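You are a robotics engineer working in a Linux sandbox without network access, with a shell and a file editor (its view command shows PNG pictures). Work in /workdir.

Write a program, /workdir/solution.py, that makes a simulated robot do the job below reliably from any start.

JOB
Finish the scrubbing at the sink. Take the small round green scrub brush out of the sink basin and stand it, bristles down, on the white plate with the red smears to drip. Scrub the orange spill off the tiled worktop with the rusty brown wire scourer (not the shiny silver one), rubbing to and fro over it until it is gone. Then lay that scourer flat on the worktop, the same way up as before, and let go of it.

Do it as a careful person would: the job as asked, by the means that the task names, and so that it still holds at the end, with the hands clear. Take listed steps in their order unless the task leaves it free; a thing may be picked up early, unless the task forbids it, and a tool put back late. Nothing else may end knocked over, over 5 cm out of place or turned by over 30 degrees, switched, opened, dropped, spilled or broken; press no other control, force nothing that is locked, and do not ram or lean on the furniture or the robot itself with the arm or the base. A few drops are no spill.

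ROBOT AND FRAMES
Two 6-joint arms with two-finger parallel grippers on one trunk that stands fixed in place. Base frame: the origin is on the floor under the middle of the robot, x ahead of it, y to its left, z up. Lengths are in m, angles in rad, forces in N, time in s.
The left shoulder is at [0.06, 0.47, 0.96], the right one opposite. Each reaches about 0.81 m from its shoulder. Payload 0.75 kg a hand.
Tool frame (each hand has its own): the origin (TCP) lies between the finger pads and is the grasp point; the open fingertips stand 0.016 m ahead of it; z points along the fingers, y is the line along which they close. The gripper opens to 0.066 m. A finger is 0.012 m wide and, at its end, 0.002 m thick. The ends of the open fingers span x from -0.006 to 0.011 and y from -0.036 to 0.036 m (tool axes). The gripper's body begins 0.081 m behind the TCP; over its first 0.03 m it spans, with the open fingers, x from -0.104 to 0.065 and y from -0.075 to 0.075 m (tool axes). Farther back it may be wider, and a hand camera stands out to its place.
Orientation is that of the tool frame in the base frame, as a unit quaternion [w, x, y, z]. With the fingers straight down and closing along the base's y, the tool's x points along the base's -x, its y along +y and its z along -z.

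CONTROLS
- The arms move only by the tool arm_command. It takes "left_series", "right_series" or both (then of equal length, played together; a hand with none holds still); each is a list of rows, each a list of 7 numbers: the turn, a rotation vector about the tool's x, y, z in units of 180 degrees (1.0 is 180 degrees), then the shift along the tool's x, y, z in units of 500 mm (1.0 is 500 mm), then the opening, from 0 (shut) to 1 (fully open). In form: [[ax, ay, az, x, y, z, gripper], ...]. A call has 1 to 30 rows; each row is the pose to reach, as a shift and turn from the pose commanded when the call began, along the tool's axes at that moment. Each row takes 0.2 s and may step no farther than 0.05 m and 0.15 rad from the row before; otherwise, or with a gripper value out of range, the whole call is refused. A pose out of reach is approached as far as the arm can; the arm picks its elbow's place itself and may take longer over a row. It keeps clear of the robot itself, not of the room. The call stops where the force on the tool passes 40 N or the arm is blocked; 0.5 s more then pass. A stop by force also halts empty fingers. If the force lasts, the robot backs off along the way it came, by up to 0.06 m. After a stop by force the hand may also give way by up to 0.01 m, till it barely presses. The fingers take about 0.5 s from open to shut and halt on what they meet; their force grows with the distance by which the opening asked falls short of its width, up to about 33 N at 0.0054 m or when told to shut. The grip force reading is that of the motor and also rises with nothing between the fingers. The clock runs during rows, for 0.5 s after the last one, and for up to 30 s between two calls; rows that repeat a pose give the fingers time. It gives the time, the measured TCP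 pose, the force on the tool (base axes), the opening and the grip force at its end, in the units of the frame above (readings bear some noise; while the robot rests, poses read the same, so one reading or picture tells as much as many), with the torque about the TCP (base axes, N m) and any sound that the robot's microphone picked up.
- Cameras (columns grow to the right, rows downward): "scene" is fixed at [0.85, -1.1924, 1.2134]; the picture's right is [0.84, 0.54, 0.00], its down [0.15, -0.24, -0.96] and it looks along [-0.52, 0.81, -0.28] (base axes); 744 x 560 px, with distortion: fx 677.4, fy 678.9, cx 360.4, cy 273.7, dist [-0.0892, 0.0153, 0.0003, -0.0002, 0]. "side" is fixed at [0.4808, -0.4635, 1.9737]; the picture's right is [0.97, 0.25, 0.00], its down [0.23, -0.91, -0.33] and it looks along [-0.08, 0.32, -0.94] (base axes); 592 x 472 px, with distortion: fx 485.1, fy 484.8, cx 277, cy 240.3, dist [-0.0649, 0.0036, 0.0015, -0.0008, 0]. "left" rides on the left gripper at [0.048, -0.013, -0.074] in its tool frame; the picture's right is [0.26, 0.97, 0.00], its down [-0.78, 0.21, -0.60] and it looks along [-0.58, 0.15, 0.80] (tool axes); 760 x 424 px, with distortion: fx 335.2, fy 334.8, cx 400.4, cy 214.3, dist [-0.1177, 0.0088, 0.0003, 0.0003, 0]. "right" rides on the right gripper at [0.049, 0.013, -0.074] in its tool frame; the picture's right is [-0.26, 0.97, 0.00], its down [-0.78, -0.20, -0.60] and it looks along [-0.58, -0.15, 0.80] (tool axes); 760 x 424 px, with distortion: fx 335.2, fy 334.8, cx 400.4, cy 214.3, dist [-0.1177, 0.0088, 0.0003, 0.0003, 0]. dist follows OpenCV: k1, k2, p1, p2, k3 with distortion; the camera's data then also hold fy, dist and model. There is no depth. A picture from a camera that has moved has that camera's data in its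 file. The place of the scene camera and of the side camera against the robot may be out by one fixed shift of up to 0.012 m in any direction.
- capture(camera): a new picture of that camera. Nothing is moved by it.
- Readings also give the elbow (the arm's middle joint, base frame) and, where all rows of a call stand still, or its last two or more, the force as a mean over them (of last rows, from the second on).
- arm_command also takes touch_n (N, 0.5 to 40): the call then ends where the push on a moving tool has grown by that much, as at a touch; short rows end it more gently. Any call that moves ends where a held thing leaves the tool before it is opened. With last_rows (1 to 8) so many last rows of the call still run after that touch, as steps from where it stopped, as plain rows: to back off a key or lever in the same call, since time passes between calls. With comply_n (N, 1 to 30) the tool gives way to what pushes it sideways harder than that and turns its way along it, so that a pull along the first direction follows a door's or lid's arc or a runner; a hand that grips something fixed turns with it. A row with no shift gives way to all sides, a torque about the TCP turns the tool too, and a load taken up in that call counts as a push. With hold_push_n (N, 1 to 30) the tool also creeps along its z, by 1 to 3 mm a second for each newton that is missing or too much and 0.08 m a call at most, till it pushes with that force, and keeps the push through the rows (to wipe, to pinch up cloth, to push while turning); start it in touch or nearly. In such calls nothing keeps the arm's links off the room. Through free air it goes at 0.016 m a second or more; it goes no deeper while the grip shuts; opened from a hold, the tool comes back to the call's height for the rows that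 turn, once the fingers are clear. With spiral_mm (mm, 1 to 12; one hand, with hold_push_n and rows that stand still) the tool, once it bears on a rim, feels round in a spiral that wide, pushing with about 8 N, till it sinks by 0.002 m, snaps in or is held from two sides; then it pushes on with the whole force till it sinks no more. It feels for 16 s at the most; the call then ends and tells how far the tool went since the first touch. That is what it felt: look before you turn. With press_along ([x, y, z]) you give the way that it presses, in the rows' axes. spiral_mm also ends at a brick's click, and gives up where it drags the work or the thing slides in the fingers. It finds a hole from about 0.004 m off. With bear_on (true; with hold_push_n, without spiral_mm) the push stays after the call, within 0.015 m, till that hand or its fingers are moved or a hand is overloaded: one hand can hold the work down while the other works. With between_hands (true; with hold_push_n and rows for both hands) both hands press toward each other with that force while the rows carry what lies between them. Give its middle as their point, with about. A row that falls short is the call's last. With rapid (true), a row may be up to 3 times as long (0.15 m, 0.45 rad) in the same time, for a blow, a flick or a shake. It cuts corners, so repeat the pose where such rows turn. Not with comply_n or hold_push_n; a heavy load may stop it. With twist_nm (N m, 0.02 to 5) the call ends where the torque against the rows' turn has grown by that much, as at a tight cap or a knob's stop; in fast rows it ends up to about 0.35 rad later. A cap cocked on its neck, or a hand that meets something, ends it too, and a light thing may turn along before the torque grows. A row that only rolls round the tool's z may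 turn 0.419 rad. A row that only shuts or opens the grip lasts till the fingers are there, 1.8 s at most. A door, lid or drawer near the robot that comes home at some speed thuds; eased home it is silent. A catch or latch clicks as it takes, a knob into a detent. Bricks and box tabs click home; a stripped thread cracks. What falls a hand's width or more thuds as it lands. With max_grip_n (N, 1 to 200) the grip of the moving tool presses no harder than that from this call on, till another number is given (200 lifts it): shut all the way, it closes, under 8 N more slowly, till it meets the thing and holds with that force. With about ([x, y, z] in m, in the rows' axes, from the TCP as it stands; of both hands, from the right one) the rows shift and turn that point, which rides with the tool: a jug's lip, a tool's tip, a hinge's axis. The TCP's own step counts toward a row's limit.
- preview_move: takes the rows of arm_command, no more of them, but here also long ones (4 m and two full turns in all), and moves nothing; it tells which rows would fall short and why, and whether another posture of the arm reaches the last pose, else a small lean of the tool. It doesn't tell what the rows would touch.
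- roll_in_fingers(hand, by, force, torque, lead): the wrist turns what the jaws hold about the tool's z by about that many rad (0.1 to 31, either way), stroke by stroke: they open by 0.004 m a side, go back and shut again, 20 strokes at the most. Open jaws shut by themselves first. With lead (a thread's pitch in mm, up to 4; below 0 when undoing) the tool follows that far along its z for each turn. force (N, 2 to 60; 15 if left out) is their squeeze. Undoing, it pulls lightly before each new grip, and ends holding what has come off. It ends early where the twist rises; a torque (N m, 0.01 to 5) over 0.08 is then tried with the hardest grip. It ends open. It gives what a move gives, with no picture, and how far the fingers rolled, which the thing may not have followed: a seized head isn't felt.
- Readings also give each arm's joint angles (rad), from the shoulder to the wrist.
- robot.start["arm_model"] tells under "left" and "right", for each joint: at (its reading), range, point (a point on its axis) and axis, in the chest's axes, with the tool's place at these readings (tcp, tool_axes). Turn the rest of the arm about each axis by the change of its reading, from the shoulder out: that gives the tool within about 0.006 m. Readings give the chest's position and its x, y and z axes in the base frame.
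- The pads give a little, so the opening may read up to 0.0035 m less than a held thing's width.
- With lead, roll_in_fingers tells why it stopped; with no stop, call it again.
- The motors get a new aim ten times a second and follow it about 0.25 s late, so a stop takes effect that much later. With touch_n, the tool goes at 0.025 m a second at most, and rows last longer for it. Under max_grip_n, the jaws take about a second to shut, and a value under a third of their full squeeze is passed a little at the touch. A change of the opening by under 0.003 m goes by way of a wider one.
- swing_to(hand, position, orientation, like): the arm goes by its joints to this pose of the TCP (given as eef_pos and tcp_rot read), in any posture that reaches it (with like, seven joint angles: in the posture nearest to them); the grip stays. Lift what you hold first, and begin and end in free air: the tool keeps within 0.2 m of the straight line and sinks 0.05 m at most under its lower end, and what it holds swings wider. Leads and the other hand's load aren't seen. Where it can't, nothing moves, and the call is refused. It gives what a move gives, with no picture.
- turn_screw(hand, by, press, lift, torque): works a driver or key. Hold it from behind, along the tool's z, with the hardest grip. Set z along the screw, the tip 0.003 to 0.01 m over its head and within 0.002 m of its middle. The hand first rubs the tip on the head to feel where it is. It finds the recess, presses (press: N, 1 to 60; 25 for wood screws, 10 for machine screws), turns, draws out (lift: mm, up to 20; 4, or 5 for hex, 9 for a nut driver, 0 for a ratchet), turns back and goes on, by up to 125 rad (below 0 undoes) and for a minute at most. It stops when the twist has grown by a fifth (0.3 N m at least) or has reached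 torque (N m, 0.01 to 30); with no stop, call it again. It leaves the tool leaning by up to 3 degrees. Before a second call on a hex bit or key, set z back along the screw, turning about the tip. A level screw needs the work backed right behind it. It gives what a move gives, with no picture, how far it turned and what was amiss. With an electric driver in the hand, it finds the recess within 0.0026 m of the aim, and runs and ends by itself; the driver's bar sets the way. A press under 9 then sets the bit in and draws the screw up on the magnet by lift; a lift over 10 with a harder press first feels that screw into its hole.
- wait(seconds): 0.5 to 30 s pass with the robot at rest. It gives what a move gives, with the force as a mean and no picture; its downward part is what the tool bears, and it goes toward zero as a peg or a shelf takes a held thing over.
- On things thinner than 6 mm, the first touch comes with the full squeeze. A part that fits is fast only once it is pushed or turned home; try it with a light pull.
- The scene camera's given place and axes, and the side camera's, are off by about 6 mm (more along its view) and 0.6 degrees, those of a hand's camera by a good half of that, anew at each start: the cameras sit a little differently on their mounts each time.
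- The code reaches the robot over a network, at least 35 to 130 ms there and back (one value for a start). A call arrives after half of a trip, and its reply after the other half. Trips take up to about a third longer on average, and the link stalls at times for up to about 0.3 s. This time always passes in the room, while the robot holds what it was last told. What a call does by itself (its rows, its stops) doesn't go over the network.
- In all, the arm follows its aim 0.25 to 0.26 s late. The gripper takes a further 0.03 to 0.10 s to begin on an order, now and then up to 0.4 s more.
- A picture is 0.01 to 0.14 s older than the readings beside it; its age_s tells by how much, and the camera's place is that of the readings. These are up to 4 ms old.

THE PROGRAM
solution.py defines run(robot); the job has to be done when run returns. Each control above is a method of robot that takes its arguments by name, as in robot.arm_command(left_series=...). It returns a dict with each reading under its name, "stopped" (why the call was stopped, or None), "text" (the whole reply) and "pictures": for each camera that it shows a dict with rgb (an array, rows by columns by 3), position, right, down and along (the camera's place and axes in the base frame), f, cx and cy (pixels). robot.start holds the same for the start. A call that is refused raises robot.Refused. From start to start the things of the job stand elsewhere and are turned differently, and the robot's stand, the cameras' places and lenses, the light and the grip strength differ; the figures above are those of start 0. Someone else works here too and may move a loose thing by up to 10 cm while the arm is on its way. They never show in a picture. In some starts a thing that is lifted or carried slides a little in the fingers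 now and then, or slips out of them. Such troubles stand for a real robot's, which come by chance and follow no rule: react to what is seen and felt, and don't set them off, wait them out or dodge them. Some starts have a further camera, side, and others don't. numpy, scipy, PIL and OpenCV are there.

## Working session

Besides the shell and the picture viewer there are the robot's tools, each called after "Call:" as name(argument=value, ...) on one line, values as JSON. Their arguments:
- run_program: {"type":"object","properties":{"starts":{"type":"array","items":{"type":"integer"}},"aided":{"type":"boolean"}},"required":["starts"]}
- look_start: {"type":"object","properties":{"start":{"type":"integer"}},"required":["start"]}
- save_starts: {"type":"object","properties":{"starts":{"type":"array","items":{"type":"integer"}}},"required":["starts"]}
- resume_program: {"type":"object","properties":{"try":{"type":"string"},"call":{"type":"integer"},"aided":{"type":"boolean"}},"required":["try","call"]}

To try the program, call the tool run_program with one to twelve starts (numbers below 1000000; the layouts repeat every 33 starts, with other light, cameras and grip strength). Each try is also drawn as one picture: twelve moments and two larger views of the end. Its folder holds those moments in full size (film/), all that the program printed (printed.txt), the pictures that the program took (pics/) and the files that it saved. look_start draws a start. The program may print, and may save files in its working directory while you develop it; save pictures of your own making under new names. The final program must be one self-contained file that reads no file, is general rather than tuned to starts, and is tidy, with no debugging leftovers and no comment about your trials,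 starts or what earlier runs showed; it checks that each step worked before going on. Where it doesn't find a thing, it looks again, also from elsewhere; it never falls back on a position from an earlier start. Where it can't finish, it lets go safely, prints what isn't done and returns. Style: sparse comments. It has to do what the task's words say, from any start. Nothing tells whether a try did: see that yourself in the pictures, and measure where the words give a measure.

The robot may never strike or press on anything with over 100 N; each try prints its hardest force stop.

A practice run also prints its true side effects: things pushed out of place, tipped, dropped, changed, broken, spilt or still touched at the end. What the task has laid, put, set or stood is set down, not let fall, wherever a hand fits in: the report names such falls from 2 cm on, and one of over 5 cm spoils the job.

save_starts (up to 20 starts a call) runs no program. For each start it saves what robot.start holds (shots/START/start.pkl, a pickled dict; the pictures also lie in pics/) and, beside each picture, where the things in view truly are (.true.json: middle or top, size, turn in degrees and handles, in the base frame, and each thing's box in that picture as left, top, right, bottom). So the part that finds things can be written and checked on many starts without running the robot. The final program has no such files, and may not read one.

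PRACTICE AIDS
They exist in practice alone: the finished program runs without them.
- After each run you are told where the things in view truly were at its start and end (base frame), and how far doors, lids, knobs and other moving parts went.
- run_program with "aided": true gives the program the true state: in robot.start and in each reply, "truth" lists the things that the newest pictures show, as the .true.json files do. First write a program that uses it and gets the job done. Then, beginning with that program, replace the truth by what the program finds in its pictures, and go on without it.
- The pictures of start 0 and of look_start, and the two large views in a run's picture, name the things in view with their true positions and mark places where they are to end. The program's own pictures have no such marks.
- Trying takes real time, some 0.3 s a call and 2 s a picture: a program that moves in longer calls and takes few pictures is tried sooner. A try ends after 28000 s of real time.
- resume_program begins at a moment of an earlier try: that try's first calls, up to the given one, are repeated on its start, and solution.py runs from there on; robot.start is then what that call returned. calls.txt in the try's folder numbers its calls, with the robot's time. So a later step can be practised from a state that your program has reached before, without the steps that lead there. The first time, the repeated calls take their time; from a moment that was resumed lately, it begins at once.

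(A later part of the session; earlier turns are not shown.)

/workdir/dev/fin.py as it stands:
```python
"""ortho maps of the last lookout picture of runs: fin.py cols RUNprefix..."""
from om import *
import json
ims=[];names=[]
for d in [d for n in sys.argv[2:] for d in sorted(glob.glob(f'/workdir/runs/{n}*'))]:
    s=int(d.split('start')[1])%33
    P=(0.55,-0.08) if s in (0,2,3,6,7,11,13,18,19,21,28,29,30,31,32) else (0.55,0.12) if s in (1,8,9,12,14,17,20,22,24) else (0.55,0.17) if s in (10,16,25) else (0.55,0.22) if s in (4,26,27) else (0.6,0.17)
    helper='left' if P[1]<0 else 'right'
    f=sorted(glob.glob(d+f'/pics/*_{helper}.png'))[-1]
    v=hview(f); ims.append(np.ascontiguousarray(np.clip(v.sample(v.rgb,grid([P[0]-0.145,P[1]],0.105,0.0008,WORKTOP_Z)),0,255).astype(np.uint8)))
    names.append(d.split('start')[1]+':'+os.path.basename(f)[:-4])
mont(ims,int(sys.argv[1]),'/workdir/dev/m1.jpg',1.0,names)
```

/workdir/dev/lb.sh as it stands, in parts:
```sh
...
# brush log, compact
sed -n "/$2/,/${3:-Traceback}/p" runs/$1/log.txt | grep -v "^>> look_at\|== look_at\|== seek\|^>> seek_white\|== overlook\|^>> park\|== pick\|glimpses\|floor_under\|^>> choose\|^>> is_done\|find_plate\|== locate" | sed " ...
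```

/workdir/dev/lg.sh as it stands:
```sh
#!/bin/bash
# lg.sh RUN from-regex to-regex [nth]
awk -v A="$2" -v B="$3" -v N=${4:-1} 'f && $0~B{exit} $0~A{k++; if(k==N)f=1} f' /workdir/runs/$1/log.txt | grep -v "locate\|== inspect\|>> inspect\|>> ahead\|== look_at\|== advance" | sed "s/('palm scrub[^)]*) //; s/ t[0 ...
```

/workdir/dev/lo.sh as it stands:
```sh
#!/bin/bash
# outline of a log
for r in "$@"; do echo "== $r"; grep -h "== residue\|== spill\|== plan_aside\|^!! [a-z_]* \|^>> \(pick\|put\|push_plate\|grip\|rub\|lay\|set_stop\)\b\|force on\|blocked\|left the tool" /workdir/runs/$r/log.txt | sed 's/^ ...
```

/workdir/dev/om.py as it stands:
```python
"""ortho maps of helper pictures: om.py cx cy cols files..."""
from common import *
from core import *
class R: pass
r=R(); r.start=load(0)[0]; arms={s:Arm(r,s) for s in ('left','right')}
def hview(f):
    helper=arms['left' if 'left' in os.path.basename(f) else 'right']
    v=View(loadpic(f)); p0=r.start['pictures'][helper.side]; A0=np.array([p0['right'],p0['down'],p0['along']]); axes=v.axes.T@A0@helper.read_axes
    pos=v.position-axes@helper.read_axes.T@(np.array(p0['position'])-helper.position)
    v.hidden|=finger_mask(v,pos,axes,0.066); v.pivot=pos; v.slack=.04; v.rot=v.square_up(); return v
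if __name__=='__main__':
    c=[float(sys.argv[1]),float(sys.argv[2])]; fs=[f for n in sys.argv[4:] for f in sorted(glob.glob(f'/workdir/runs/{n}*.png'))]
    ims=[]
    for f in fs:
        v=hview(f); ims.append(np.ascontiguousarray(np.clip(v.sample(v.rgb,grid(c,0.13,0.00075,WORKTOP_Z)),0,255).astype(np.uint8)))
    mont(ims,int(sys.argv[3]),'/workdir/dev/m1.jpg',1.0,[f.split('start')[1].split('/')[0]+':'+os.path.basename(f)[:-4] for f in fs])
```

Call:
run_program(starts=[141,142,143,144,145,147,148,149,150,158,159,169], aided=true)

```text
start 141: the program ran to its end; ended at 308 s after 198 calls; force stops 2, the hardest at 56 N; side effects: none; picture: runs/072_start141/film.png
truly, at the start (base frame, m): palm scrub brush middle [0.501, -0.174, 0.723], turned 27.0 degrees; side plate middle [0.55, 0.12, 0.913], turned -90.0 degrees; worn rusty scourer middle [0.382, 0.295, 0.92], turned 27.0 degrees; dish brush middle [0.685, 0.275, 0.923], turned -86.0 degrees
truly, at the end (base frame, m): palm scrub brush middle [0.564, 0.105, 0.936], turned -31.0 degrees; side plate middle [0.571, 0.113, 0.913], turned -94.0 degrees; worn rusty scourer middle [0.373, 0.179, 0.921]; cereal bowl middle [0.6, 0.5, 0.937], turned -90.0 degrees; rubber sink stopper middle [0.37, 0.75, 0.917], turned -90.0 degrees; top drawer middle [0.552, 0.32, 0.767], slid to 0.0 (shut 0.0, open 0.64)
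truly, parts that move: top drawer slides from 0 (shut) to 640 (open) mm: 0 at the start, 0 to 0 on the way, 0 at the end; cream cleanser flip lid turns from 0 (shut) to 150 (open) degrees: -0 at the start, -0 to -0 on the way, -0 at the end; tap spout turns from 0 (shut) to 55 (open) degrees: 0 at the start, 0 to 0 on the way, 0 at the end; second drawer slides from 0 (shut) to 640 (open) mm: 0 at the start, 0 to 0 on the way, 0 at the end; spray bottle trigger turns from 0 (shut) to 20 (open) degrees: -0 at the start, -0 to -0 on the way, -0 at the end
real 744 s; failures: []

start 142: the program ran to its end; ended at 328 s after 196 calls; force stops 0; side effects: none; picture: runs/072_start142/film.png
truly, at the start (base frame, m): palm scrub brush middle [0.538, -0.183, 0.723], turned -173.0 degrees; side plate middle [0.55, 0.17, 0.913], turned -90.0 degrees; worn rusty scourer middle [0.447, 0.414, 0.92], turned 7.0 degrees; tiled worktop top [0.62, 0.82, 0.903], turned -90.0 degrees; dish brush middle [0.685, 0.325, 0.923], turned -86.0 degrees; cereal bowl middle [0.6, 0.55, 0.937], turned -90.0 degrees
truly, at the end (base frame, m): palm scrub brush middle [0.586, 0.17, 0.936], turned 137.0 degrees; side plate middle [0.588, 0.169, 0.913], turned -95.0 degrees; worn rusty scourer middle [0.328, 0.189, 0.92]; tiled worktop top [0.62, 0.82, 0.903], turned -90.0 degrees; cereal bowl middle [0.6, 0.55, 0.937], turned -90.0 degrees; rubber sink stopper middle [0.37, 0.8, 0.917], turned -90.0 degrees; top drawer middle [0.552, 0.37, 0.767], slid to 0.0 (shut 0.0, open 0.64); dish brush middle [0.686, 0.325, 0.923], turned -86.0 degrees
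truly, parts that move: top drawer slides from 0 (shut) to 640 (open) mm: 0 at the start, 0 to 0 on the way, 0 at the end; cream cleanser flip lid turns from 0 (shut) to 150 (open) degrees: -0 at the start, -0 to -0 on the way, -0 at the end; tap spout turns from 0 (shut) to 55 (open) degrees: 0 at the start, 0 to 0 on the way, 0 at the end; temperature knob turns from 0 (shut) to 80 (open) degrees: -0 at the start, -0 to -0 on the way, -0 at the end; tap lever turns from 0 (shut) to 28 (open) degrees: 0 at the start, 0 to 0 on the way, 0 at the end; second drawer slides from 0 (shut) to 640 (open) mm: 0 at the start, 0 to 0 on the way, 0 at the end; spray bottle trigger turns from 0 (shut) to 20 (open) degrees: -0 at the start, -0 to -0 on the way, -0 at the end
real 833 s; failures: []

start 143: the program ran to its end; ended at 410 s after 260 calls; force stops 0; side effects: none; picture: runs/072_start143/film.png
truly, at the start (base frame, m): palm scrub brush middle [0.643, -0.409, 0.723], turned 136.0 degrees; side plate middle [0.55, -0.08, 0.913], turned -90.0 degrees; worn rusty scourer middle [0.355, 0.196, 0.92], turned -148.0 degrees; tiled worktop top [0.62, 0.57, 0.903], turned -90.0 degrees; cereal bowl middle [0.6, 0.3, 0.937], turned -90.0 degrees; top drawer middle [0.552, 0.12, 0.767], slid to 0.0 (shut 0.0, open 0.64); dish brush middle [0.685, 0.075, 0.923], turned -86.0 degrees
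truly, at the end (base frame, m): palm scrub brush middle [0.584, -0.076, 0.936], turned 44.0 degrees; side plate middle [0.581, -0.076, 0.913], turned -87.0 degrees; worn rusty scourer middle [0.339, 0.012, 0.92]; tiled worktop top [0.62, 0.57, 0.903], turned -90.0 degrees; rubber sink stopper middle [0.37, 0.55, 0.917], turned -90.0 degrees; sponge middle [0.4, 0.75, 0.919], turned -90.0 degrees; cereal bowl middle [0.6, 0.3, 0.937], turned -90.0 degrees
truly, parts that move: top drawer slides from 0 (shut) to 640 (open) mm: 0 at the start, 0 to 0 on the way, 0 at the end; cream cleanser flip lid turns from 0 (shut) to 150 (open) degrees: -0 at the start, -0 to -0 on the way, -0 at the end; tap spout turns from 0 (shut) to 55 (open) degrees: 0 at the start, 0 to 0 on the way, 0 at the end; temperature knob turns from 0 (shut) to 80 (open) degrees: -0 at the start, -0 to -0 on the way, -0 at the end; tap lever turns from 0 (shut) to 28 (open) degrees: 0 at the start, 0 to 0 on the way, 0 at the end; left sink cupboard door turns from 0 (shut) to 88 (open) degrees: 0 at the start, 0 to 0 on the way, 0 at the end; second drawer slides from 0 (shut) to 640 (open) mm: 0 at the start, 0 to 0 on the way, 0 at the end; spray bottle trigger turns from 0 (shut) to 20 (open) degrees: -0 at the start, -0 to -0 on the way, -0 at the end
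Trying again: the scourer is not in the fingers.
real 1014 s; failures: ['the scourer is not in the fingers']

start 144: the program ran to its end; ended at 287 s after 176 calls; force stops 0; side effects: none; picture: runs/072_start144/film.png
truly, at the start (base frame, m): palm scrub brush middle [0.561, -0.23, 0.723], turned -17.0 degrees; side plate middle [0.55, 0.12, 0.913], turned -90.0 degrees; worn rusty scourer middle [0.456, 0.373, 0.92], turned -90.0 degrees
truly, at the end (base frame, m): palm scrub brush middle [0.582, 0.115, 0.936], turned 102.0 degrees; side plate middle [0.585, 0.117, 0.913], turned -105.0 degrees; worn rusty scourer middle [0.364, 0.16, 0.921]; cereal bowl middle [0.6, 0.5, 0.937], turned -90.0 degrees; rubber sink stopper middle [0.37, 0.75, 0.917], turned -90.0 degrees; top drawer middle [0.552, 0.32, 0.767], slid to 0.0 (shut 0.0, open 0.64)
truly, parts that move: top drawer slides from 0 (shut) to 640 (open) mm: 0 at the start, 0 to 0 on the way, 0 at the end; cream cleanser flip lid turns from 0 (shut) to 150 (open) degrees: -0 at the start, -0 to -0 on the way, -0 at the end; tap spout turns from 0 (shut) to 55 (open) degrees: 0 at the start, 0 to 0 on the way, 0 at the end; temperature knob turns from 0 (shut) to 80 (open) degrees: -0 at the start, -0 to -0 on the way, -0 at the end; tap lever turns from 0 (shut) to 28 (open) degrees: 0 at the start, 0 to 0 on the way, 0 at the end; second drawer slides from 0 (shut) to 640 (open) mm: 0 at the start, 0 to 0 on the way, 0 at the end; spray bottle trigger turns from 0 (shut) to 20 (open) degrees: -0 at the start, -0 to -0 on the way, -0 at the end
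real 731 s; failures: []

start 145: the program ran to its end; ended at 291 s after 179 calls; force stops 0; side effects: none; picture: runs/072_start145/film.png
truly, at the start (base frame, m): palm scrub brush middle [0.509, -0.405, 0.723], turned 89.0 degrees; side plate middle [0.55, -0.08, 0.913], turned -90.0 degrees; worn rusty scourer middle [0.368, 0.042, 0.92], turned 100.0 degrees; top drawer middle [0.552, 0.12, 0.767], slid to 0.0 (shut 0.0, open 0.64); dish brush middle [0.685, 0.075, 0.923], turned -86.0 degrees; cereal bowl middle [0.6, 0.3, 0.937], turned -90.0 degrees
truly, at the end (base frame, m): palm scrub brush middle [0.58, -0.063, 0.936], turned 0.0 degrees; side plate middle [0.58, -0.068, 0.913], turned -95.0 degrees; worn rusty scourer middle [0.357, -0.017, 0.921]; rubber sink stopper middle [0.37, 0.55, 0.917], turned -90.0 degrees; sponge middle [0.4, 0.75, 0.919], turned -90.0 degrees; cereal bowl middle [0.6, 0.3, 0.937], turned -90.0 degrees
truly, parts that move: top drawer slides from 0 (shut) to 640 (open) mm: 0 at the start, 0 to 0 on the way, 0 at the end; cream cleanser flip lid turns from 0 (shut) to 150 (open) degrees: -0 at the start, -0 to -0 on the way, -0 at the end; tap spout turns from 0 (shut) to 55 (open) degrees: 0 at the start, 0 to 0 on the way, 0 at the end; left sink cupboard door turns from 0 (shut) to 88 (open) degrees: 0 at the start, 0 to 0 on the way, 0 at the end; temperature knob turns from 0 (shut) to 80 (open) degrees: -0 at the start, -0 to -0 on the way, -0 at the end
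real 708 s; failures: []

start 147: the program ran to its end; ended at 356 s after 219 calls; force stops 0; side effects: none; picture: runs/072_start147/film.png
truly, at the start (base frame, m): palm scrub brush middle [0.598, -0.141, 0.723], turned 63.0 degrees; side plate middle [0.6, 0.17, 0.913], turned -90.0 degrees; worn rusty scourer middle [0.613, 0.335, 0.92], turned -151.0 degrees; tiled worktop top [0.67, 0.82, 0.903], turned -90.0 degrees; dish brush middle [0.735, 0.325, 0.923], turned -86.0 degrees; top drawer middle [0.602, 0.37, 0.767], slid to 0.0 (shut 0.0, open 0.64)
truly, at the end (base frame, m): palm scrub brush middle [0.625, 0.166, 0.936], turned 121.0 degrees; side plate middle [0.625, 0.166, 0.913], turned -100.0 degrees; worn rusty scourer middle [0.369, 0.189, 0.92]; cereal bowl middle [0.65, 0.55, 0.937], turned -90.0 degrees; rubber sink stopper middle [0.42, 0.8, 0.917], turned -90.0 degrees
truly, parts that move: top drawer slides from 0 (shut) to 640 (open) mm: 0 at the start, 0 to 0 on the way, 0 at the end; cream cleanser flip lid turns from 0 (shut) to 150 (open) degrees: -0 at the start, -0 to -0 on the way, -0 at the end; tap spout turns from 0 (shut) to 55 (open) degrees: 0 at the start, 0 to 0 on the way, 0 at the end; left sink cupboard door turns from 0 (shut) to 88 (open) degrees: 0 at the start, 0 to 0 on the way, 0 at the end; tap lever turns from 0 (shut) to 28 (open) degrees: 0 at the start, 0 to 0 on the way, 0 at the end; second drawer slides from 0 (shut) to 640 (open) mm: 0 at the start, 0 to 0 on the way, 0 at the end; spray bottle trigger turns from 0 (shut) to 20 (open) degrees: -0 at the start, -0 to -0 on the way, -0 at the end
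Trying again: the brush is out of reach.
real 836 s; failures: ['the brush is out of reach']

start 148: the program ran to its end; ended at 272 s after 128 calls; force stops 0; side effects: brush tipped; palm scrub brush was let fall 5 cm into its place; picture: runs/072_start148/film.png
truly, at the start (base frame, m): palm scrub brush middle [0.553, -0.161, 0.723], turned -147.0 degrees; side plate middle [0.55, 0.17, 0.913], turned -90.0 degrees; worn rusty scourer middle [0.342, 0.336, 0.92], turned -40.0 degrees; tiled worktop top [0.62, 0.82, 0.903], turned -90.0 degrees; cereal bowl middle [0.6, 0.55, 0.937], turned -90.0 degrees; top drawer middle [0.552, 0.37, 0.767], slid to 0.0 (shut 0.0, open 0.64); dish brush middle [0.685, 0.325, 0.923], turned -86.0 degrees
truly, at the end (base frame, m): palm scrub brush middle [0.394, 0.082, 0.93], turned 25.0 degrees; side plate middle [0.55, 0.17, 0.913], turned -90.0 degrees; worn rusty scourer middle [0.342, 0.336, 0.92], turned -40.0 degrees; cereal bowl middle [0.6, 0.55, 0.937], turned -90.0 degrees; rubber sink stopper middle [0.37, 0.8, 0.917], turned -90.0 degrees; top drawer middle [0.552, 0.37, 0.767], slid to 0.0 (shut 0.0, open 0.64); dish brush middle [0.685, 0.325, 0.923], turned -86.0 degrees
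truly, parts that move: top drawer slides from 0 (shut) to 640 (open) mm: 0 at the start, 0 to 0 on the way, 0 at the end; cream cleanser flip lid turns from 0 (shut) to 150 (open) degrees: -0 at the start, -0 to -0 on the way, -0 at the end; tap spout turns from 0 (shut) to 55 (open) degrees: 0 at the start, 0 to 0 on the way, 0 at the end
Trying again: the left hand lost what it held.
Trying again: the brush is no longer where it was.
Trying again: the brush is no longer where it was.
Trying again: the brush is no longer where it was.
Trying again: the brush is no longer where it was.
Trying again: the brush is no longer where it was.
Trying again: the brush is no longer where it was.
Trying again: the brush is no longer where it was.
Trying again: the brush is no longer where it was.
Trying again: the brush is no longer where it was.
Not done: standing the brush on the plate, scrubbing the spill away (the brush would not stand on the plate).
real 439 s; failures: ['the brush is no longer where it was', 'the brush would not stand on the plate', 'the left hand lost what it held']

start 149: the program ran to its end; ended at 297 s after 180 calls; force stops 0; side effects: none; picture: runs/072_start149/film.png
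truly, at the start (base frame, m): palm scrub brush middle [0.54, -0.185, 0.723], turned 150.0 degrees; side plate middle [0.55, 0.12, 0.913], turned -90.0 degrees; worn rusty scourer middle [0.43, 0.368, 0.92], turned -133.0 degrees; dish brush middle [0.685, 0.275, 0.923], turned -86.0 degrees; top drawer middle [0.552, 0.32, 0.767], slid to 0.0 (shut 0.0, open 0.64)
truly, at the end (base frame, m): palm scrub brush middle [0.582, 0.129, 0.936], turned 145.0 degrees; side plate middle [0.58, 0.126, 0.913], turned -100.0 degrees; worn rusty scourer middle [0.345, 0.162, 0.92]; cereal bowl middle [0.6, 0.5, 0.937], turned -90.0 degrees; rubber sink stopper middle [0.37, 0.75, 0.917], turned -90.0 degrees; top drawer middle [0.552, 0.32, 0.767], slid to 0.0 (shut 0.0, open 0.64)
truly, parts that move: top drawer slides from 0 (shut) to 640 (open) mm: 0 at the start, 0 to 0 on the way, 0 at the end; cream cleanser flip lid turns from 0 (shut) to 150 (open) degrees: -0 at the start, -0 to -0 on the way, -0 at the end; tap spout turns from 0 (shut) to 55 (open) degrees: 0 at the start, 0 to 0 on the way, 0 at the end; second drawer slides from 0 (shut) to 640 (open) mm: 0 at the start, 0 to 0 on the way, 0 at the end; spray bottle trigger turns from 0 (shut) to 20 (open) degrees: -0 at the start, -0 to -0 on the way, -0 at the end
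real 757 s; failures: []

start 150: the program ran to its end; ended at 296 s after 176 calls; force stops 0; side effects: none; picture: runs/072_start150/film.png
truly, at the start (base frame, m): palm scrub brush middle [0.592, -0.448, 0.723], turned -100.0 degrees; side plate middle [0.55, -0.08, 0.913], turned -90.0 degrees; worn rusty scourer middle [0.486, 0.126, 0.92], turned -16.0 degrees; tiled worktop top [0.62, 0.57, 0.903], turned -90.0 degrees; cereal bowl middle [0.6, 0.3, 0.937], turned -90.0 degrees; top drawer middle [0.552, 0.12, 0.767], slid to 0.0 (shut 0.0, open 0.64); dish brush middle [0.685, 0.075, 0.923], turned -86.0 degrees
truly, at the end (base frame, m): palm scrub brush middle [0.577, -0.062, 0.936], turned -130.0 degrees; side plate middle [0.575, -0.072, 0.913], turned -83.0 degrees; worn rusty scourer middle [0.361, 0.0, 0.921]; rubber sink stopper middle [0.37, 0.55, 0.917], turned -90.0 degrees; sponge middle [0.4, 0.75, 0.919], turned -90.0 degrees; cereal bowl middle [0.6, 0.3, 0.937], turned -90.0 degrees
truly, parts that move: top drawer slides from 0 (shut) to 640 (open) mm: 0 at the start, 0 to 0 on the way, 0 at the end; cream cleanser flip lid turns from 0 (shut) to 150 (open) degrees: -0 at the start, -0 to -0 on the way, -0 at the end; tap spout turns from 0 (shut) to 55 (open) degrees: 0 at the start, 0 to 0 on the way, 0 at the end; temperature knob turns from 0 (shut) to 80 (open) degrees: -0 at the start, -0 to -0 on the way, -0 at the end; tap lever turns from 0 (shut) to 28 (open) degrees: 0 at the start, 0 to 0 on the way, 0 at the end; soap pump slides from 0 (shut) to 13 (open) mm: -0 at the start, -0 to -0 on the way, -0 at the end; left sink cupboard door turns from 0 (shut) to 88 (open) degrees: 0 at the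 start, 0 to 0 on the way, 0 at the end; spray bottle trigger turns from 0 (shut) to 20 (open) degrees: -0 at the start, -0 to -0 on the way, -0 at the end
real 811 s; failures: []

start 158: the program ran to its end; ended at 344 s after 205 calls; force stops 1, the hardest at 40 N; side effects: none; picture: runs/072_start158/film.png
truly, at the start (base frame, m): palm scrub brush middle [0.553, -0.177, 0.723], turned 10.0 degrees; side plate middle [0.55, 0.22, 0.913], turned -90.0 degrees; worn rusty scourer middle [0.294, 0.34, 0.92], turned 63.0 degrees
truly, at the end (base frame, m): palm scrub brush middle [0.596, 0.231, 0.936], turned -51.0 degrees; side plate middle [0.597, 0.231, 0.913], turned -117.0 degrees; worn rusty scourer middle [0.399, 0.162, 0.921]; cereal bowl middle [0.6, 0.6, 0.937], turned -90.0 degrees; top drawer middle [0.552, 0.42, 0.767], slid to 0.0 (shut 0.0, open 0.64); rubber sink stopper middle [0.37, 0.85, 0.917], turned -90.0 degrees; dish brush middle [0.693, 0.375, 0.923], turned -81.0 degrees
truly, parts that move: top drawer slides from 0 (shut) to 640 (open) mm: 0 at the start, 0 to 0 on the way, 0 at the end; cream cleanser flip lid turns from 0 (shut) to 150 (open) degrees: -0 at the start, -0 to -0 on the way, -0 at the end; tap spout turns from 0 (shut) to 55 (open) degrees: 0 at the start, 0 to 0 on the way, 0 at the end; temperature knob turns from 0 (shut) to 80 (open) degrees: -0 at the start, -0 to -0 on the way, -0 at the end; tap lever turns from 0 (shut) to 28 (open) degrees: 0 at the start, 0 to 0 on the way, 0 at the end; dispenser neck turns from 0 (shut) to 60 (open) degrees: 0 at the start, 0 to 0 on the way, 0 at the end; soap pump slides from 0 (shut) to 13 (open) mm: -0 at the start, -0 to -0 on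 the way, -0 at the end; second drawer slides from 0 (shut) to 640 (open) mm: 0 at the start, 0 to 0 on the way, 0 at the end
real 891 s; failures: []

start 159: the program ran to its end; ended at 334 s after 201 calls; force stops 1, the hardest at 49 N; side effects: none; picture: runs/072_start159/film.png
truly, at the start (base frame, m): palm scrub brush middle [0.512, -0.126, 0.723], turned 94.0 degrees; side plate middle [0.55, 0.22, 0.913], turned -90.0 degrees; worn rusty scourer middle [0.329, 0.352, 0.92], turned 84.0 degrees; cereal bowl middle [0.6, 0.6, 0.937], turned -90.0 degrees; dish brush middle [0.685, 0.375, 0.923], turned -86.0 degrees; top drawer middle [0.552, 0.42, 0.767], slid to 0.0 (shut 0.0, open 0.64)
truly, at the end (base frame, m): palm scrub brush middle [0.589, 0.232, 0.936], turned -35.0 degrees; side plate middle [0.584, 0.229, 0.913], turned -102.0 degrees; worn rusty scourer middle [0.394, 0.161, 0.921]; cereal bowl middle [0.6, 0.6, 0.937], turned -90.0 degrees; top drawer middle [0.552, 0.42, 0.767], slid to 0.0 (shut 0.0, open 0.64); rubber sink stopper middle [0.37, 0.85, 0.917], turned -90.0 degrees; dish brush middle [0.687, 0.375, 0.923], turned -85.0 degrees
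truly, parts that move: top drawer slides from 0 (shut) to 640 (open) mm: 0 at the start, 0 to 0 on the way, 0 at the end; cream cleanser flip lid turns from 0 (shut) to 150 (open) degrees: -0 at the start, -0 to -0 on the way, -0 at the end; spray bottle trigger turns from 0 (shut) to 20 (open) degrees: -0 at the start, -0 to -0 on the way, -0 at the end; tap spout turns from 0 (shut) to 55 (open) degrees: 0 at the start, 0 to 0 on the way, 0 at the end; soap pump slides from 0 (shut) to 13 (open) mm: -0 at the start, -0 to -0 on the way, -0 at the end; second drawer slides from 0 (shut) to 640 (open) mm: 0 at the start, 0 to 0 on the way, 0 at the end
real 861 s; failures: []

start 169: the program ran to its end; ended at 330 s after 190 calls; force stops 0; side effects: none; picture: runs/072_start169/film.png
truly, at the start (base frame, m): palm scrub brush middle [0.526, -0.195, 0.723], turned -39.0 degrees; side plate middle [0.55, 0.22, 0.913], turned -90.0 degrees; worn rusty scourer middle [0.429, 0.398, 0.92], turned -95.0 degrees; cereal bowl middle [0.6, 0.6, 0.937], turned -90.0 degrees; dish brush middle [0.685, 0.375, 0.923], turned -86.0 degrees; top drawer middle [0.552, 0.42, 0.767], slid to 0.0 (shut 0.0, open 0.64); tumbler middle [0.76, 0.56, 0.949], turned -90.0 degrees; mug middle [0.785, 0.43, 0.95], turned -120.0 degrees
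truly, at the end (base frame, m): palm scrub brush middle [0.57, 0.21, 0.936], turned -26.0 degrees; side plate middle [0.572, 0.216, 0.913], turned -93.0 degrees; worn rusty scourer middle [0.308, 0.21, 0.921]; cereal bowl middle [0.6, 0.6, 0.937], turned -90.0 degrees; top drawer middle [0.552, 0.42, 0.767], slid to 0.0 (shut 0.0, open 0.64); rubber sink stopper middle [0.37, 0.85, 0.917], turned -90.0 degrees; dish brush middle [0.685, 0.375, 0.923], turned -86.0 degrees
truly, parts that move: top drawer slides from 0 (shut) to 640 (open) mm: 0 at the start, 0 to 0 on the way, 0 at the end; cream cleanser flip lid turns from 0 (shut) to 150 (open) degrees: -0 at the start, -0 to -0 on the way, -0 at the end; tap spout turns from 0 (shut) to 55 (open) degrees: 0 at the start, 0 to 0 on the way, 0 at the end; temperature knob turns from 0 (shut) to 80 (open) degrees: -0 at the start, -0 to -0 on the way, -0 at the end; left sink cupboard door turns from 0 (shut) to 88 (open) degrees: 0 at the start, 0 to 0 on the way, 0 at the end; second drawer slides from 0 (shut) to 640 (open) mm: 0 at the start, 0 to 0 on the way, 0 at the end; spray bottle trigger turns from 0 (shut) to 20 (open) degrees: -0 at the start, -0 to -0 on the way, -0 at the end
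real 807 s; failures: []
```

```bash
cd /workdir; dev/lo.sh $(ls runs | grep ^072) | sed 's/spill [^;]*; //g; s/A \[[^;]*; //g; s/ \[[^];]*\]//g; s/set_stop; //g'; cd dev; python3 fin.py 6 072
```

```text
== 072_start141
pick; put; pick; put; R3313h4; push_plate[.573 .122]; R3427h0; grip; rub0.034; R0h0 ; lay; #165 r STOP(force on); #180 r STOP(force on); R0h0 ; 
== 072_start142
pick; put; pick; put; R3370h4; push_plate[.573 .172]; R3404h0; push_plate[.583 .173]; R3419h0; grip; rub0.034; R0h0 ; lay; R0h0 ; 
== 072_start143
pick; put; R3254h3; push_plate[.580 -.077]; R3269h0; grip; rub0.034; #142 r STOP(left the tool); #143 r STOP(left the tool); #144 r STOP(left the tool); !! the scourer is not in the fingers; lay; R1774h1452; grip; #206 l STOP(left the tool); rub0.034; R0h0 ; lay; R0h0 ; 
== 072_start144
pick; put; pick; put; R3458h14; push_plate[.576 .125]; R3469h0; grip; rub0.034; R0h0 ; lay; R0h0 ; 
== 072_start145
pick; put; R3341h11; push_plate[.575 -.073]; R3405h0; grip; rub0.034; R459h459; R215h215; lay; R0h0 ; 
== 072_start147
pick; !! the brush is out of reach; put; pick; put; pick; put; R3320h8; push_plate[.624 .168]; R3381h0; grip; rub0.034; R0h0 ; lay; R0h0 ; 
== 072_start148
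pick; put; pick; #54 l STOP(left the tool); !! the left hand lost what it held; put; pick; !! the brush is no longer where it was; put; pick; !! the brush is no longer where it was; put; pick; !! the brush is no longer where it was; put; pick; !! the brush is no longer where it was; put; pick; !! the brush is no longer where it was; put; pick; !! the brush is no longer where it was; put; pick; !! the brush is no longer where it was; put; pick; !! the brush is no longer where it was; put; pick; !! the brush is no longer where it was; put; !! the brush would not stand on the plate; 
== 072_start149
pick; put; pick; put; R3460h0; push_plate[.572 .119]; R3477h0; grip; rub0.034; R0h0 ; lay; R0h0 ; 
== 072_start150
pick; put; R3285h0; push_plate[.575 -.071]; R3355h0; grip; rub0.034; R496h496; R186h186; lay; R0h0 ; 
== 072_start158
pick; #28 r STOP(force on); put; pick; put; R3278h4; push_plate[.577 .221]; R3423h0; grip; rub0.034; R0h0 ; lay; R0h0 ; 
== 072_start159
pick; put; pick; put; R3412h8; push_plate[.575 .222]; R3390h0; grip; #100 l STOP(force on); rub0.034; R0h0 ; lay; R0h0 ; 
== 072_start169
pick; put; pick; put; R3316h5; push_plate[.571 .216]; R3439h0; grip; rub0.034; R0h0 ; lay; R0h0 ; 
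```

View /workdir/dev/m1.jpg

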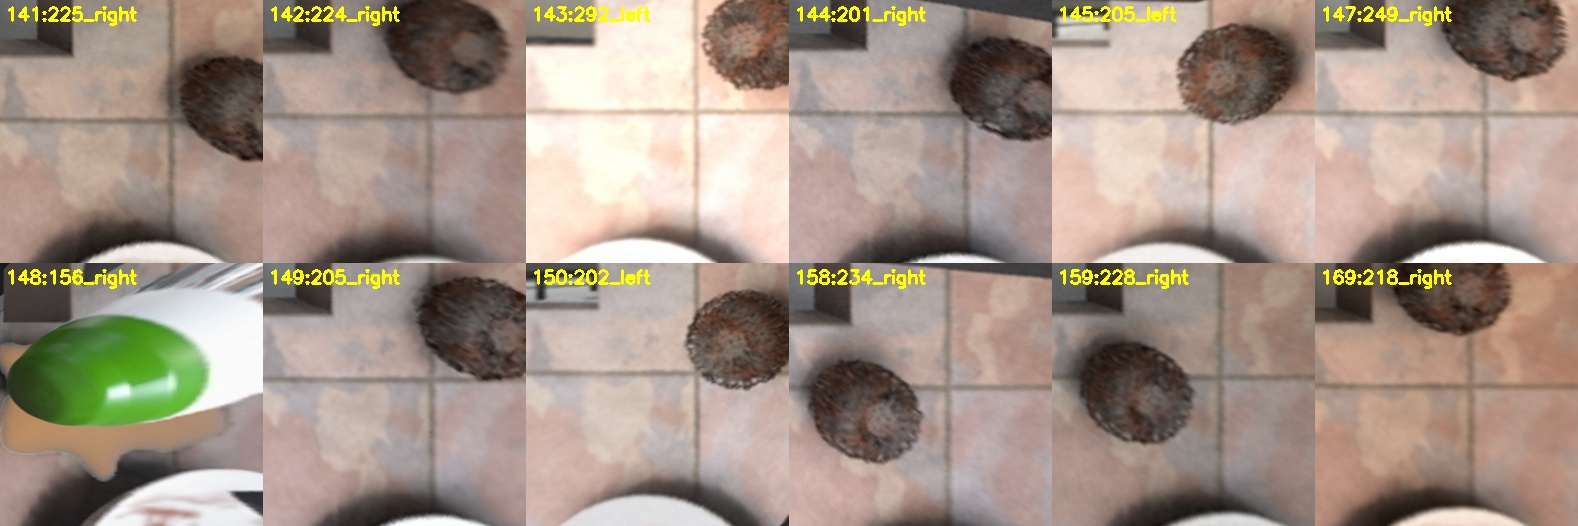

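```bash
cd /workdir; awk '/>> pick left/{f=1} f' runs/072_start148/log.txt | head -62 | sed "s/('worn.*//; s/axes=<[^>]*>//g; s/\b0\././g" | grep -v "look_at\|>> park" | cut -c1-200 | tail -50
```

```text
#43 l n1 t64.4 [.4353, .0086, .98] <y-118 t35 l-0> lag [3.3, 1.8, 1.4] F [13.7, -10.5, 4.0] w .066 .0  
#44 l n1 t65.2 [.4344, .0086, .9802] <y-118 t35 l-0> lag [3.2, 1.2, .1] F [-6.3, 4.3, -6.3] w .066 .1  
#45 pic left ('palm scrub', [.423, -.014, .942], -126.0, 0) 
   == find_brush Brush{middle=[.4193, -.0154, .9365] yaw=.7698  axis=[-.0046, -.0098, .9999] upright=True floor=.908 misfit=.3615 share=1}
#46 l n2 t66.3 [.4283, .0014, .962] <y-118 t35 l-1> lag [3.2, 1.2, -5.1] F [25.6, -20.9, 2.8] w .066 .0  
#47 l n1 t67.3 [.4274, .0012, .9654] <y-118 t35 l0> lag [2.3, 1.0, -6.8] F [18.0, -15.3, .8] w .066 .0  
#48 l n1 t68.2 [.4275, .0005, .9689] <y-118 t35 l0> lag [1.6, .1, -5.1] F [-9.4, 7.9, -7.3] w .066 .1  
#49 pic left ('palm scrub', [.423, -.014, .942], -126.0, 0) 
   == find_brush Brush{middle=[.42, -.0159, .9367] yaw=.8388  axis=[.0064, -.0065, 1.0] upright=True floor=.908 misfit=.4112 share=1}
#50 l n3 t69.5 [.419, -.0192, .9422] <y-118 t35 l1> lag [3.0, 1.3, 4.3] F [.8, -.7, 6.2] w .066 .1  
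#51 l n1 t70.3 [.4174, -.02, .9293] <y-118 t35 l-0> lag [2.8, 1.6, .7] F [-14.3, 15.7, -.4] w .066 .1  
#52 l n1 t71.1 [.417, -.0205, .9333] <y-118 t35 l-0> lag [2.3, 1.5, 1.1] F [-18.3, 18.5, -3.6] w .066 .1  
#53 l n1 t72.6 [.4171, -.0208, .9339] <y-118 t35 l-0> lag [2.4, 1.2, 1.7] F [-20.6, 18.5, -.2] w .0534 31.2 {'then': .0} 
   == pick <y-33 t35 l0>
>> carry left [.5472, .159, .908] <y-33 t35 l0>
#54 l n17 t75.8 [.4889, .0749, .9859] <y-72 t35 l-0> lag [-62.5, -81.3, .9] F [-14.3, 9.7, -3.9] w .0 22.4  stopped in row 13 (left hand): the held thing left the tool; the commanded pose is now the m
!! carry the left hand lost what it held
>> put left
#55 l n1 t77.8 [.4891, .0742, .9869] <y-72 t35 l-0> lag [.2, -.7, 1.0] F [9.0, -5.2, 3.9] w .0658 .0 {'then': 1.0} 
#56 l n6 t79.6 [.4777, .1096, 1.0419] <y-72 t35 l-1> lag [1.0, -3.5, -1.4] F [16.3, -12.0, 2.5] w .0658 .0  
>> seek ([.4889, .0749, .936])
#57 l n7 t81.8 [.4272, .1109, 1.0718] <y-43 t6 l-1> lag [.2, -.4, 2.2] F [-15.5, 16.6, -10.8] w .0658 .1  
#58 pic left ('palm scrub', [.394, .082, .93], 25.0, 116) 
   == find_brush Brush{middle=[.3924, .0853, .9336] yaw=.4913  axis=[.4182, -.7811, -.4636] upright=False floor=.908 misfit=.278 share=1}
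   == seek Brush{middle=[.3924, .0853, .9336] yaw=.4913  axis=[.4182, -.7811, -.4636] upright=False floor=.908 misfit=.278 share=1}
>> is_done Brush{middle=[.3924, .0853, .9336] yaw=.4913  axis=[.4182, -.7811, -.4636] upright=False floor=.908 misfit=.278 share=1}
   == is_done False
>> choose Brush{middle=[.3924, .0853, .9336] yaw=.4913  axis=[.4182, -.7811, -.4636] upright=False floor=.908 misfit=.278 share=1}
   == plan_brush_grip (inf, None, None)
   == plan_brush_grip (inf, None, None)
   == plan_brush_grip (10.45, <y114 t45 l-5>, <y-172 t-44 l-4>)
   == choose (right, [.3924, .0853, .903])
>> pick right Brush{middle=[.3924, .0853, .9336] yaw=.4913  axis=[.4182, -.7811, -.4636] upright=False floor=.908 misfit=.278 share=1} [.3924, .0853, .903]
#59 l n13 t86.9 [.3143, .4681, 1.0823] <y-1 t1 l-1> lag [4.1, -2.1, 2.3] F [11.4, -1.3, 4.6] w .0658 .2  
   == plan_brush_grip (10.45, <y114 t45 l-5>, <y-172 t-44 l-4>)
#60 r n20 t91.7 [.4169, .0175, .9788] <y114 t44 l-4> lag [.6, -3.3, -6.2] F [-16.9, -14.5, -3.6] w .066 .1  
#61 pic right ('palm scrub', [.394, .082, .93], 25.0, 116) 
   == find_brush None
!! pick the brush is no longer where it was
>> put right
#62 r n1 t92.9 [.4175, .0188, .979] <y114 t44 l-5> lag [1.2, -2.0, -6.0] F [-17.2, -16.3, -3.8] w .066 .0 {'then': 1.0} 
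#63 r n6 t94.7 [.434, -.0257, 1.0215] <y114 t44 l-4> lag [1.5, .4, -12.8] F [-.7, .0, -7.3] w .066 .0  
>> seek ([.3924, .0853, .936])
#64 r n20 t99.5 [.3095, -.4688, 1.0821] <y1 t1 l0> lag [-.7, 1.0, 2.1] F [3.9, .8, -3.3] w .066 .0  
#65 l n13 t102.8 [.3527, .1089, 1.0834] <y-49 t-5 l-0> lag [-.6, 1.5, 2.5] F [-13.0, 16.9, -10.9] w .0658 .1  
#66 pic left ('palm scrub', [.394, .082, .93], 25.0, 116) 
   == find_brush Brush{middle=[.3922, .0854, .9355] yaw=.5105  axis=[.4358, -.778, -.4525] upright=False floor=.908 misfit=.2495 share=1}
   == seek Brush{middle=[.3922, .0854, .9355] yaw=.5105  axis=[.4358, -.778, -.4525] upright=False floor=.908 misfit=.2495 share=1}
>> is_done Brush{middle=[.3922, .0854, .9355] yaw=.5105  axis=[.4358, -.778, -.4525] upright=False floor=.908 misfit=.2495 share=1}
   == is_done False
```

```bash
cd /workdir; grep -h -B3 "force on" runs/072_start141/log.txt runs/072_start159/log.txt runs/072_start158/log.txt| sed "s/('palm.*//; s/\b0\././g" | cut -c1-260; grep -h "locate\|push_plate\|>> rub\|>> lay" runs/072_start158/log.txt | tail -12
```

```text
#162 r n1 t253.9 [.3037, .2055, .9702] <y61 t55 l0> lag [-2.8, 1.4, 24.8] F [-6.6, -14.9, 10.6] w .0217 .0  
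#163 r n1 t254.7 [.3039, .2062, .9695] <y61 t56 l1> lag [-2.7, 4.3, 32.8] F [.1, 7.7, 16.5] w .022 .1  
#164 r n3 t255.9 [.3029, .2083, .9687] <y61 t58 l1> lag [-3.7, 6.4, 59.9] F [-7.1, -10.4, 27.6] w .0213 .1  
#165 r n3 t257.1 [.3025, .2093, .9679] <y61 t59 l1> lag [-4.1, 7.4, 86.2] F [-1.1, -6.9, -2.5] w .022 .1  stopped in row 3 (right hand): the force on the tool passed its limit at 49 N (the readings are from after the stop) (hand on the other arm); the commande
--
#177 r n1 t270.9 [.3022, .2109, .9656] <y61 t55 l0> lag [-6.9, 4.1, 29.3] F [-4.0, .4, 15.4] w .0217 .1  
#178 r n1 t271.7 [.302, .2105, .9653] <y61 t56 l1> lag [-8.8, 7.0, 37.1] F [-5.8, -4.2, 13.3] w .0217 .0  
#179 r n3 t272.8 [.3013, .2121, .9643] <y61 t57 l1> lag [-9.5, 8.6, 63.8] F [-12.1, -18.3, 28.0] w .0213 .0  
#180 r n3 t273.8 [.3008, .2124, .9638] <y61 t58 l2> lag [-10.0, 8.9, 90.0] F [-3.6, -14.8, -1.0] w .0217 .0  stopped in row 3 (right hand): the force on the tool passed its limit at 56 N (the readings are from after the stop) (hand on the other arm); the comma
--
#97 l n1 t146.4 [.3192, .394, .9217] <y104 t-0 l-0> lag [2.2, -.5, 6.1] F [.6, -.3, 8.0] w .0661 .1  
#98 l n1 t147.2 [.3188, .3941, .9198] <y104 t-0 l-0> lag [1.8, -.4, 8.2] F [2.2, .2, 20.9] w .0661 .1  
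#99 l n1 t148.0 [.3191, .3942, .9196] <y104 t-0 l-0> lag [2.1, -.3, 12.0] F [1.4, .9, 36.2] w .0661 .1  
#100 l n1 t149.0 [.3187, .3941, .9201] <y104 t-0 l-0> lag [1.7, -.4, 16.5] F [-2.5, 2.1, 2.3] w .0661 .1  stopped in row 1 (left hand): the force on the tool passed its limit at 49 N (the readings are from after the stop); the commanded pose is now the measure
--
#25 r n3 t35.7 [.5529, -.1763, .7191] <y25 t15 l15> lag [-2.5, .1, 6.6] F [-21.3, -11.8, 13.8] w .0659 .1  
#26 r n1 t36.6 [.5565, -.1743, .719] <y25 t15 l15> lag [.7, -.8, 11.0] F [-26.1, -15.1, 18.2] w .0659 .1  
#27 r n1 t37.4 [.5567, -.1739, .7189] <y25 t15 l15> lag [4.1, -1.3, 15.4] F [-16.9, -13.4, 21.3] w .0659 .0  
#28 r n1 t38.3 [.5574, -.1712, .7187] <y26 t16 l15> lag [4.8, 1.4, 15.2] F [2.5, 4.3, -.1] w .0634 4.4 {'then': .0} stopped in row 1 (right hand): the force on the tool passed its limit at 40 N (the readings are from after the stop); the commanded pose is now 
   == locate ([0.5495, 0.2199], 0.7833)
   == locate ([0.5474, 0.2188], 0.5833)
   == locate ([0.5488, 0.223], 0.8)
   == locate ([0.5494, 0.2201], 0.6833)
>> push_plate [0.5774, 0.221]
   == locate ([0.5782, 0.2245], 0.5833)
   == locate ([0.5742, 0.2188], 0.2167)
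>> rub 0.034
   == locate ([0.5946, 0.234], 0.55)
>> lay
   == locate ([0.5948, 0.2329], 0.6)
   == locate ([0.5971, 0.2325], 0.7833)
```

```bash
cd /workdir; for f in $(grep -l "w 0.0[0-2]* .*left the tool\|brush is not in the f\|hand lost what" runs/0[2-9]*/log.txt); do echo $f | cut -d/ -f2; grep -B4 "brush is not in the f\|hand lost what" $f | grep "^#" | head -4 | sed "s/\b0\././g; s/ lag.* w / w /; s/ (.*//" | cut -c1-130; done; python3 dev/bs.py 072 | head -30
```

```text
022_start22
022_start4
023_start9
029_start15
030_start2
032_start110
#25 r n1 t34.8 [.6473, -.4083, .7251] <y-34 t25 l5> w .0557 29.0 {'then': .0} 
#26 r n35 t37.6 [.6459, -.4106, .8627] <y-34 t25 l5> w .0 22.9  stopped in row 10
037_start114
#53 l n1 t71.5 [.4679, -.019, .9381] <y-110 t40 l5> w .0564 29.1 {'then': .0, 'max_grip_n': 200} 
#54 l n17 t74.0 [.478, .0469, .9867] <y-91 t41 l5> w .0 20.1  stopped in row 9
040_start125
044_start124
#27 pic right
#28 r n3 t41.2 [.7201, -.1986, .7512] <y27 t40 l-0> w .0659 .0  out of reach
#29 r n1 t42.6 [.7213, -.1976, .7519] <y27 t41 l-0> w .0 16.0 {'then': .0} 
044_start130
#28 r n1 t38.8 [.6729, -.3843, .7258] <y-23 t20 l5> w .057 32.9 {'then': .0} 
#29 r n35 t41.2 [.6308, -.3927, .8214] <y-23 t21 l5> w .0 24.6  stopped in row 8
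049_start124
052_start132
#121 l n12 t158.7 [.2746, .0418, .9589] <y-41 t56 l-0> w .0661 .0  stopped in row 3
056_start137
#56 l n1 t77.8 [.4681, -.0137, .9418] <y5 t35 l0> w .057 25.1 {'then': .0} 
#57 l n17 t80.3 [.484, .0591, .9882] <y-5 t35 l0> w .0 19.3  stopped in row 10
056_start138
#35 r n1 t44.1 [.7451, -.3604, .725] <y39 t41 l-5> w .0554 31.0 {'then': .0} 
#36 r n30 t47.4 [.7112, -.369, .9169] <y39 t40 l-5> w .0 21.5  stopped in row 13
056_start146
#26 r n1 t39.3 [.6992, -.1877, .7238] <y39 t40 l-5> w .057 21.6 {'then': .0} 
#27 r n30 t41.8 [.6817, -.1936, .8393] <y39 t40 l-5> w .0 16.8  stopped in row 9
064_start146
065_start138
067_start146
068_start139
069_start138
071_start132
072_start143
072_start148
#53 l n1 t72.6 [.4171, -.0208, .9339] <y-118 t35 l-0> w .0534 31.2 {'then': .0} 
#54 l n17 t75.8 [.4889, .0749, .9859] <y-72 t35 l-0> w .0 22.4  stopped in row 13
072:141 r B up off-3 t-10 l5 e -1 0 -7 w 54.0>54.0 F30 
072:141 l L up off-11 t30 l0 e -1 0 -10 w 52.8>52.8 F31 
072:142 r B up off-0 t-10 l5 e -1 0 -7 w 53.8>54.6 F33 
072:142 l L up off0 t15 l-0 e -2 0 -8 w 52.8>52.8 F34 
072:143 r B up off-4 t25 l-5 e 0 -1 -6 w 54.4>54.4 F32 
072:144 r B up off5 t10 l0 e 1 -1 -7 w 53.4>53.4 F20 
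072:144 l L up off30 t40 l5 e 0 -1 -8 w 54.3>54.3 F20 
072:145 r B up off37 t40 l5 e 0 0 -7 w 55.4>55.4 F26 
072:147 r B up off-7 t26 l-0 e 2 1 -7 w 53.9>53.9 F23 
072:147 l L up off24 t35 l5 e 0 -2 -7 w 53.9>53.9 F23 
072:148 r B up off-1 t10 l0 e 0 0 -6 w 53.8>53.8 F31 
072:148 l L up off14 t35 l-0 e 0 0 -6 w 53.4>0.0 F31 SLIP
072:149 r B up off-3 t-5 l-0 e -1 1 -10 w 52.7>52.7 F33 
072:149 l L up off-11 t30 l0 e -2 -1 -7 w 52.7>52.7 F33 
072:150 r B up off-1 t25 l-0 e -1 2 -6 w 53.6>54.0 F33 
072:158 r B up off13 t16 l15 e 5 -1 -3 w 63.4>55.4 F4 
072:158 l L up off-0 t15 l0 e 0 0 -9 w 52.9>52.9 F33 
072:159 r B up off38 t35 l0 e -1 0 -8 w 55.7>55.4 F22 
072:159 l L up off-2 t15 l1 e -1 -1 -9 w 53.1>53.1 F22 
072:169 r B up off25 t21 l11 e 2 -3 -3 w 58.3>56.2 F23 
072:169 l L up off-3 t15 l0 e 0 1 -8 w 53.2>53.7 F23 
```

```bash
cd /workdir; dev/lg.sh 072_start141 ">> set_stop" ">> scrub" 1 | tail -12;  dev/lg.sh 072_start141 ">> lay" ">> seek" 1 | head -24
```

```text
#113 r n2 [.2796 .1386 .9378] y61 t55 lag [3.3 -.6 9.1] Fz 5.5 w .022 .1 
#114 r n1 [.2795 .1393 .9318] y61 t55 lag [3.2 .1 9.4] Fz 4.2 w .022 .1 
>> feed 1.063 | left S[.338 .173 .921]) f[.3385 .1735] A.03666
#116 r n4 [.2839 .1555 .9271] y61 t55 lag [-2.1 -1.2 4.7] Fz 2.3 w .022 .0 | left S[.34 .176 .921]) f[.3407 .1776] A.03203
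#118 r n5 [.2904 .1745 .9307] y62 t55 lag [-5.4 .4 4.3] Fz 2.2 w .022 .1 | left S[.348 .189 .921]) f[.3493 .1924] A.01522
#120 r n4 [.297 .1888 .93] y62 t55 lag [-6.6 .5 2.5] Fz 1.0 w .0217 .1 | left S[.355 .199 .921]) f[.3576 .2046] A.003088
#122 r n2 [.2987 .1961 .9327] y62 t55 lag [-8.1 2.2 3.4] Fz .7 w .0217 .1 | left S[.358 .203 .922]) f[.3609 .2087] A-.002268
 == feed -.002268
#124 l n1 [.3604 .2098 .926] y61 t-18 lag [3.0 .5 3.2] Fz -.3 w .0365 11.5 {'then': .52} 
#125 r n3 [.2939 .1729 .9251] y61 t54 lag [-.7 .8 -4.2] Fz -4.6 w .022 .0 
#126 r n4 [.2811 .1461 .9679] y61 t54 lag [1.1 .2 -1.4] Fz -5.9 {'then': 1.0} 
#127 l n3 [.357 .2093 .9249] y61 t-1 lag [-.4 -.0 2.1] Fz -3.2 w .0365 10.5 

>> lay
#155 l n18 [.3432 .1861 .9262] y60 t-0 lag [-1.6 -.5 1.8] Fz -3.1 w .0365 11.3 
#156 l n1 [.3437 .1862 .9257] y61 t-0 lag [-1.1 -.4 1.3] Fz -2.3 {'then': 1.0} 
#157 l n5 [.3469 .184 .9287] y61 t-26 lag [2.1 -2.6 4.3] Fz -.7 
#158 r n11 [.2797 .1564 .9881] y61 t54 lag [.1 -3.2 2.5] Fz .4 
#159 r n1 [.2815 .1574 .9892] y61 t55 lag [1.9 -2.2 3.6] Fz 1.3 w .022 .0 {'then': .33} 
>> lower_tips [.3091 .2126 .973] .026
#160 r n2 [.3019 .2015 .9728] y61 t55 lag [-2.0 -1.8 6.2] Fz .7 w .0217 .3 {'then': .33} 
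#161 r n1 [.3032 .2042 .9715] y61 t55 lag [-2.6 -.9 16.2] Fz 5.7 w .0217 .0 
#162 r n1 [.3037 .2055 .9702] y61 t55 lag [-2.8 1.4 24.8] Fz 10.6 w .0217 .0 
#163 r n1 [.3039 .2062 .9695] y61 t56 lag [-2.7 4.3 32.8] Fz 16.5 w .022 .1 
#164 r n3 [.3029 .2083 .9687] y61 t58 lag [-3.7 6.4 59.9] Fz 27.6 w .0213 .1 
#165 r n3 [.3025 .2093 .9679] y61 t59 lag [-4.1 7.4 86.2] Fz -2.5 w .022 .1 stopped in row 3 (right hand): the force on
#166 r n3 [.3011 .2117 .9677] y61 t61 lag [-1.4 2.4 26.1] Fz 11.7 w .0205 .2 
#167 l n7 [.3676 .2281 .9955] y59 t-25 lag [-1.7 .7 -1.2] Fz -8.8 
#168 l n1 [.3737 .2398 1.0224] y59 t-25 lag [-2.0 1.0 -1.3] Fz -8.8 
#169 r n5 [.295 .1923 .9945] y61 t59 lag [2.2 .5 2.9] Fz -4.2 w .0213 .1 
#170 r n3 [.2648 .1382 1.0257] y61 t59 lag [1.2 -1.2 4.1] Fz -1.1 {'then': 1.0} 
>> is_between_fingers | left S[.368 .231 1.005]) f[.374 .2344 1.0243]
 == is_between_fingers True
#172 l n4 [.347 .1883 .9312] y61 t-25 lag [2.2 1.7 6.8] Fz 5.9 
#173 r n3 [.2776 .1641 .9994] y61 t55 lag [-2.1 .2 13.8] Fz 5.2 
#174 r n1 [.2779 .1642 .9976] y61 t55 lag [-1.8 .3 12.0] Fz 2.5 w .0217 .0 {'then': .33} 
```

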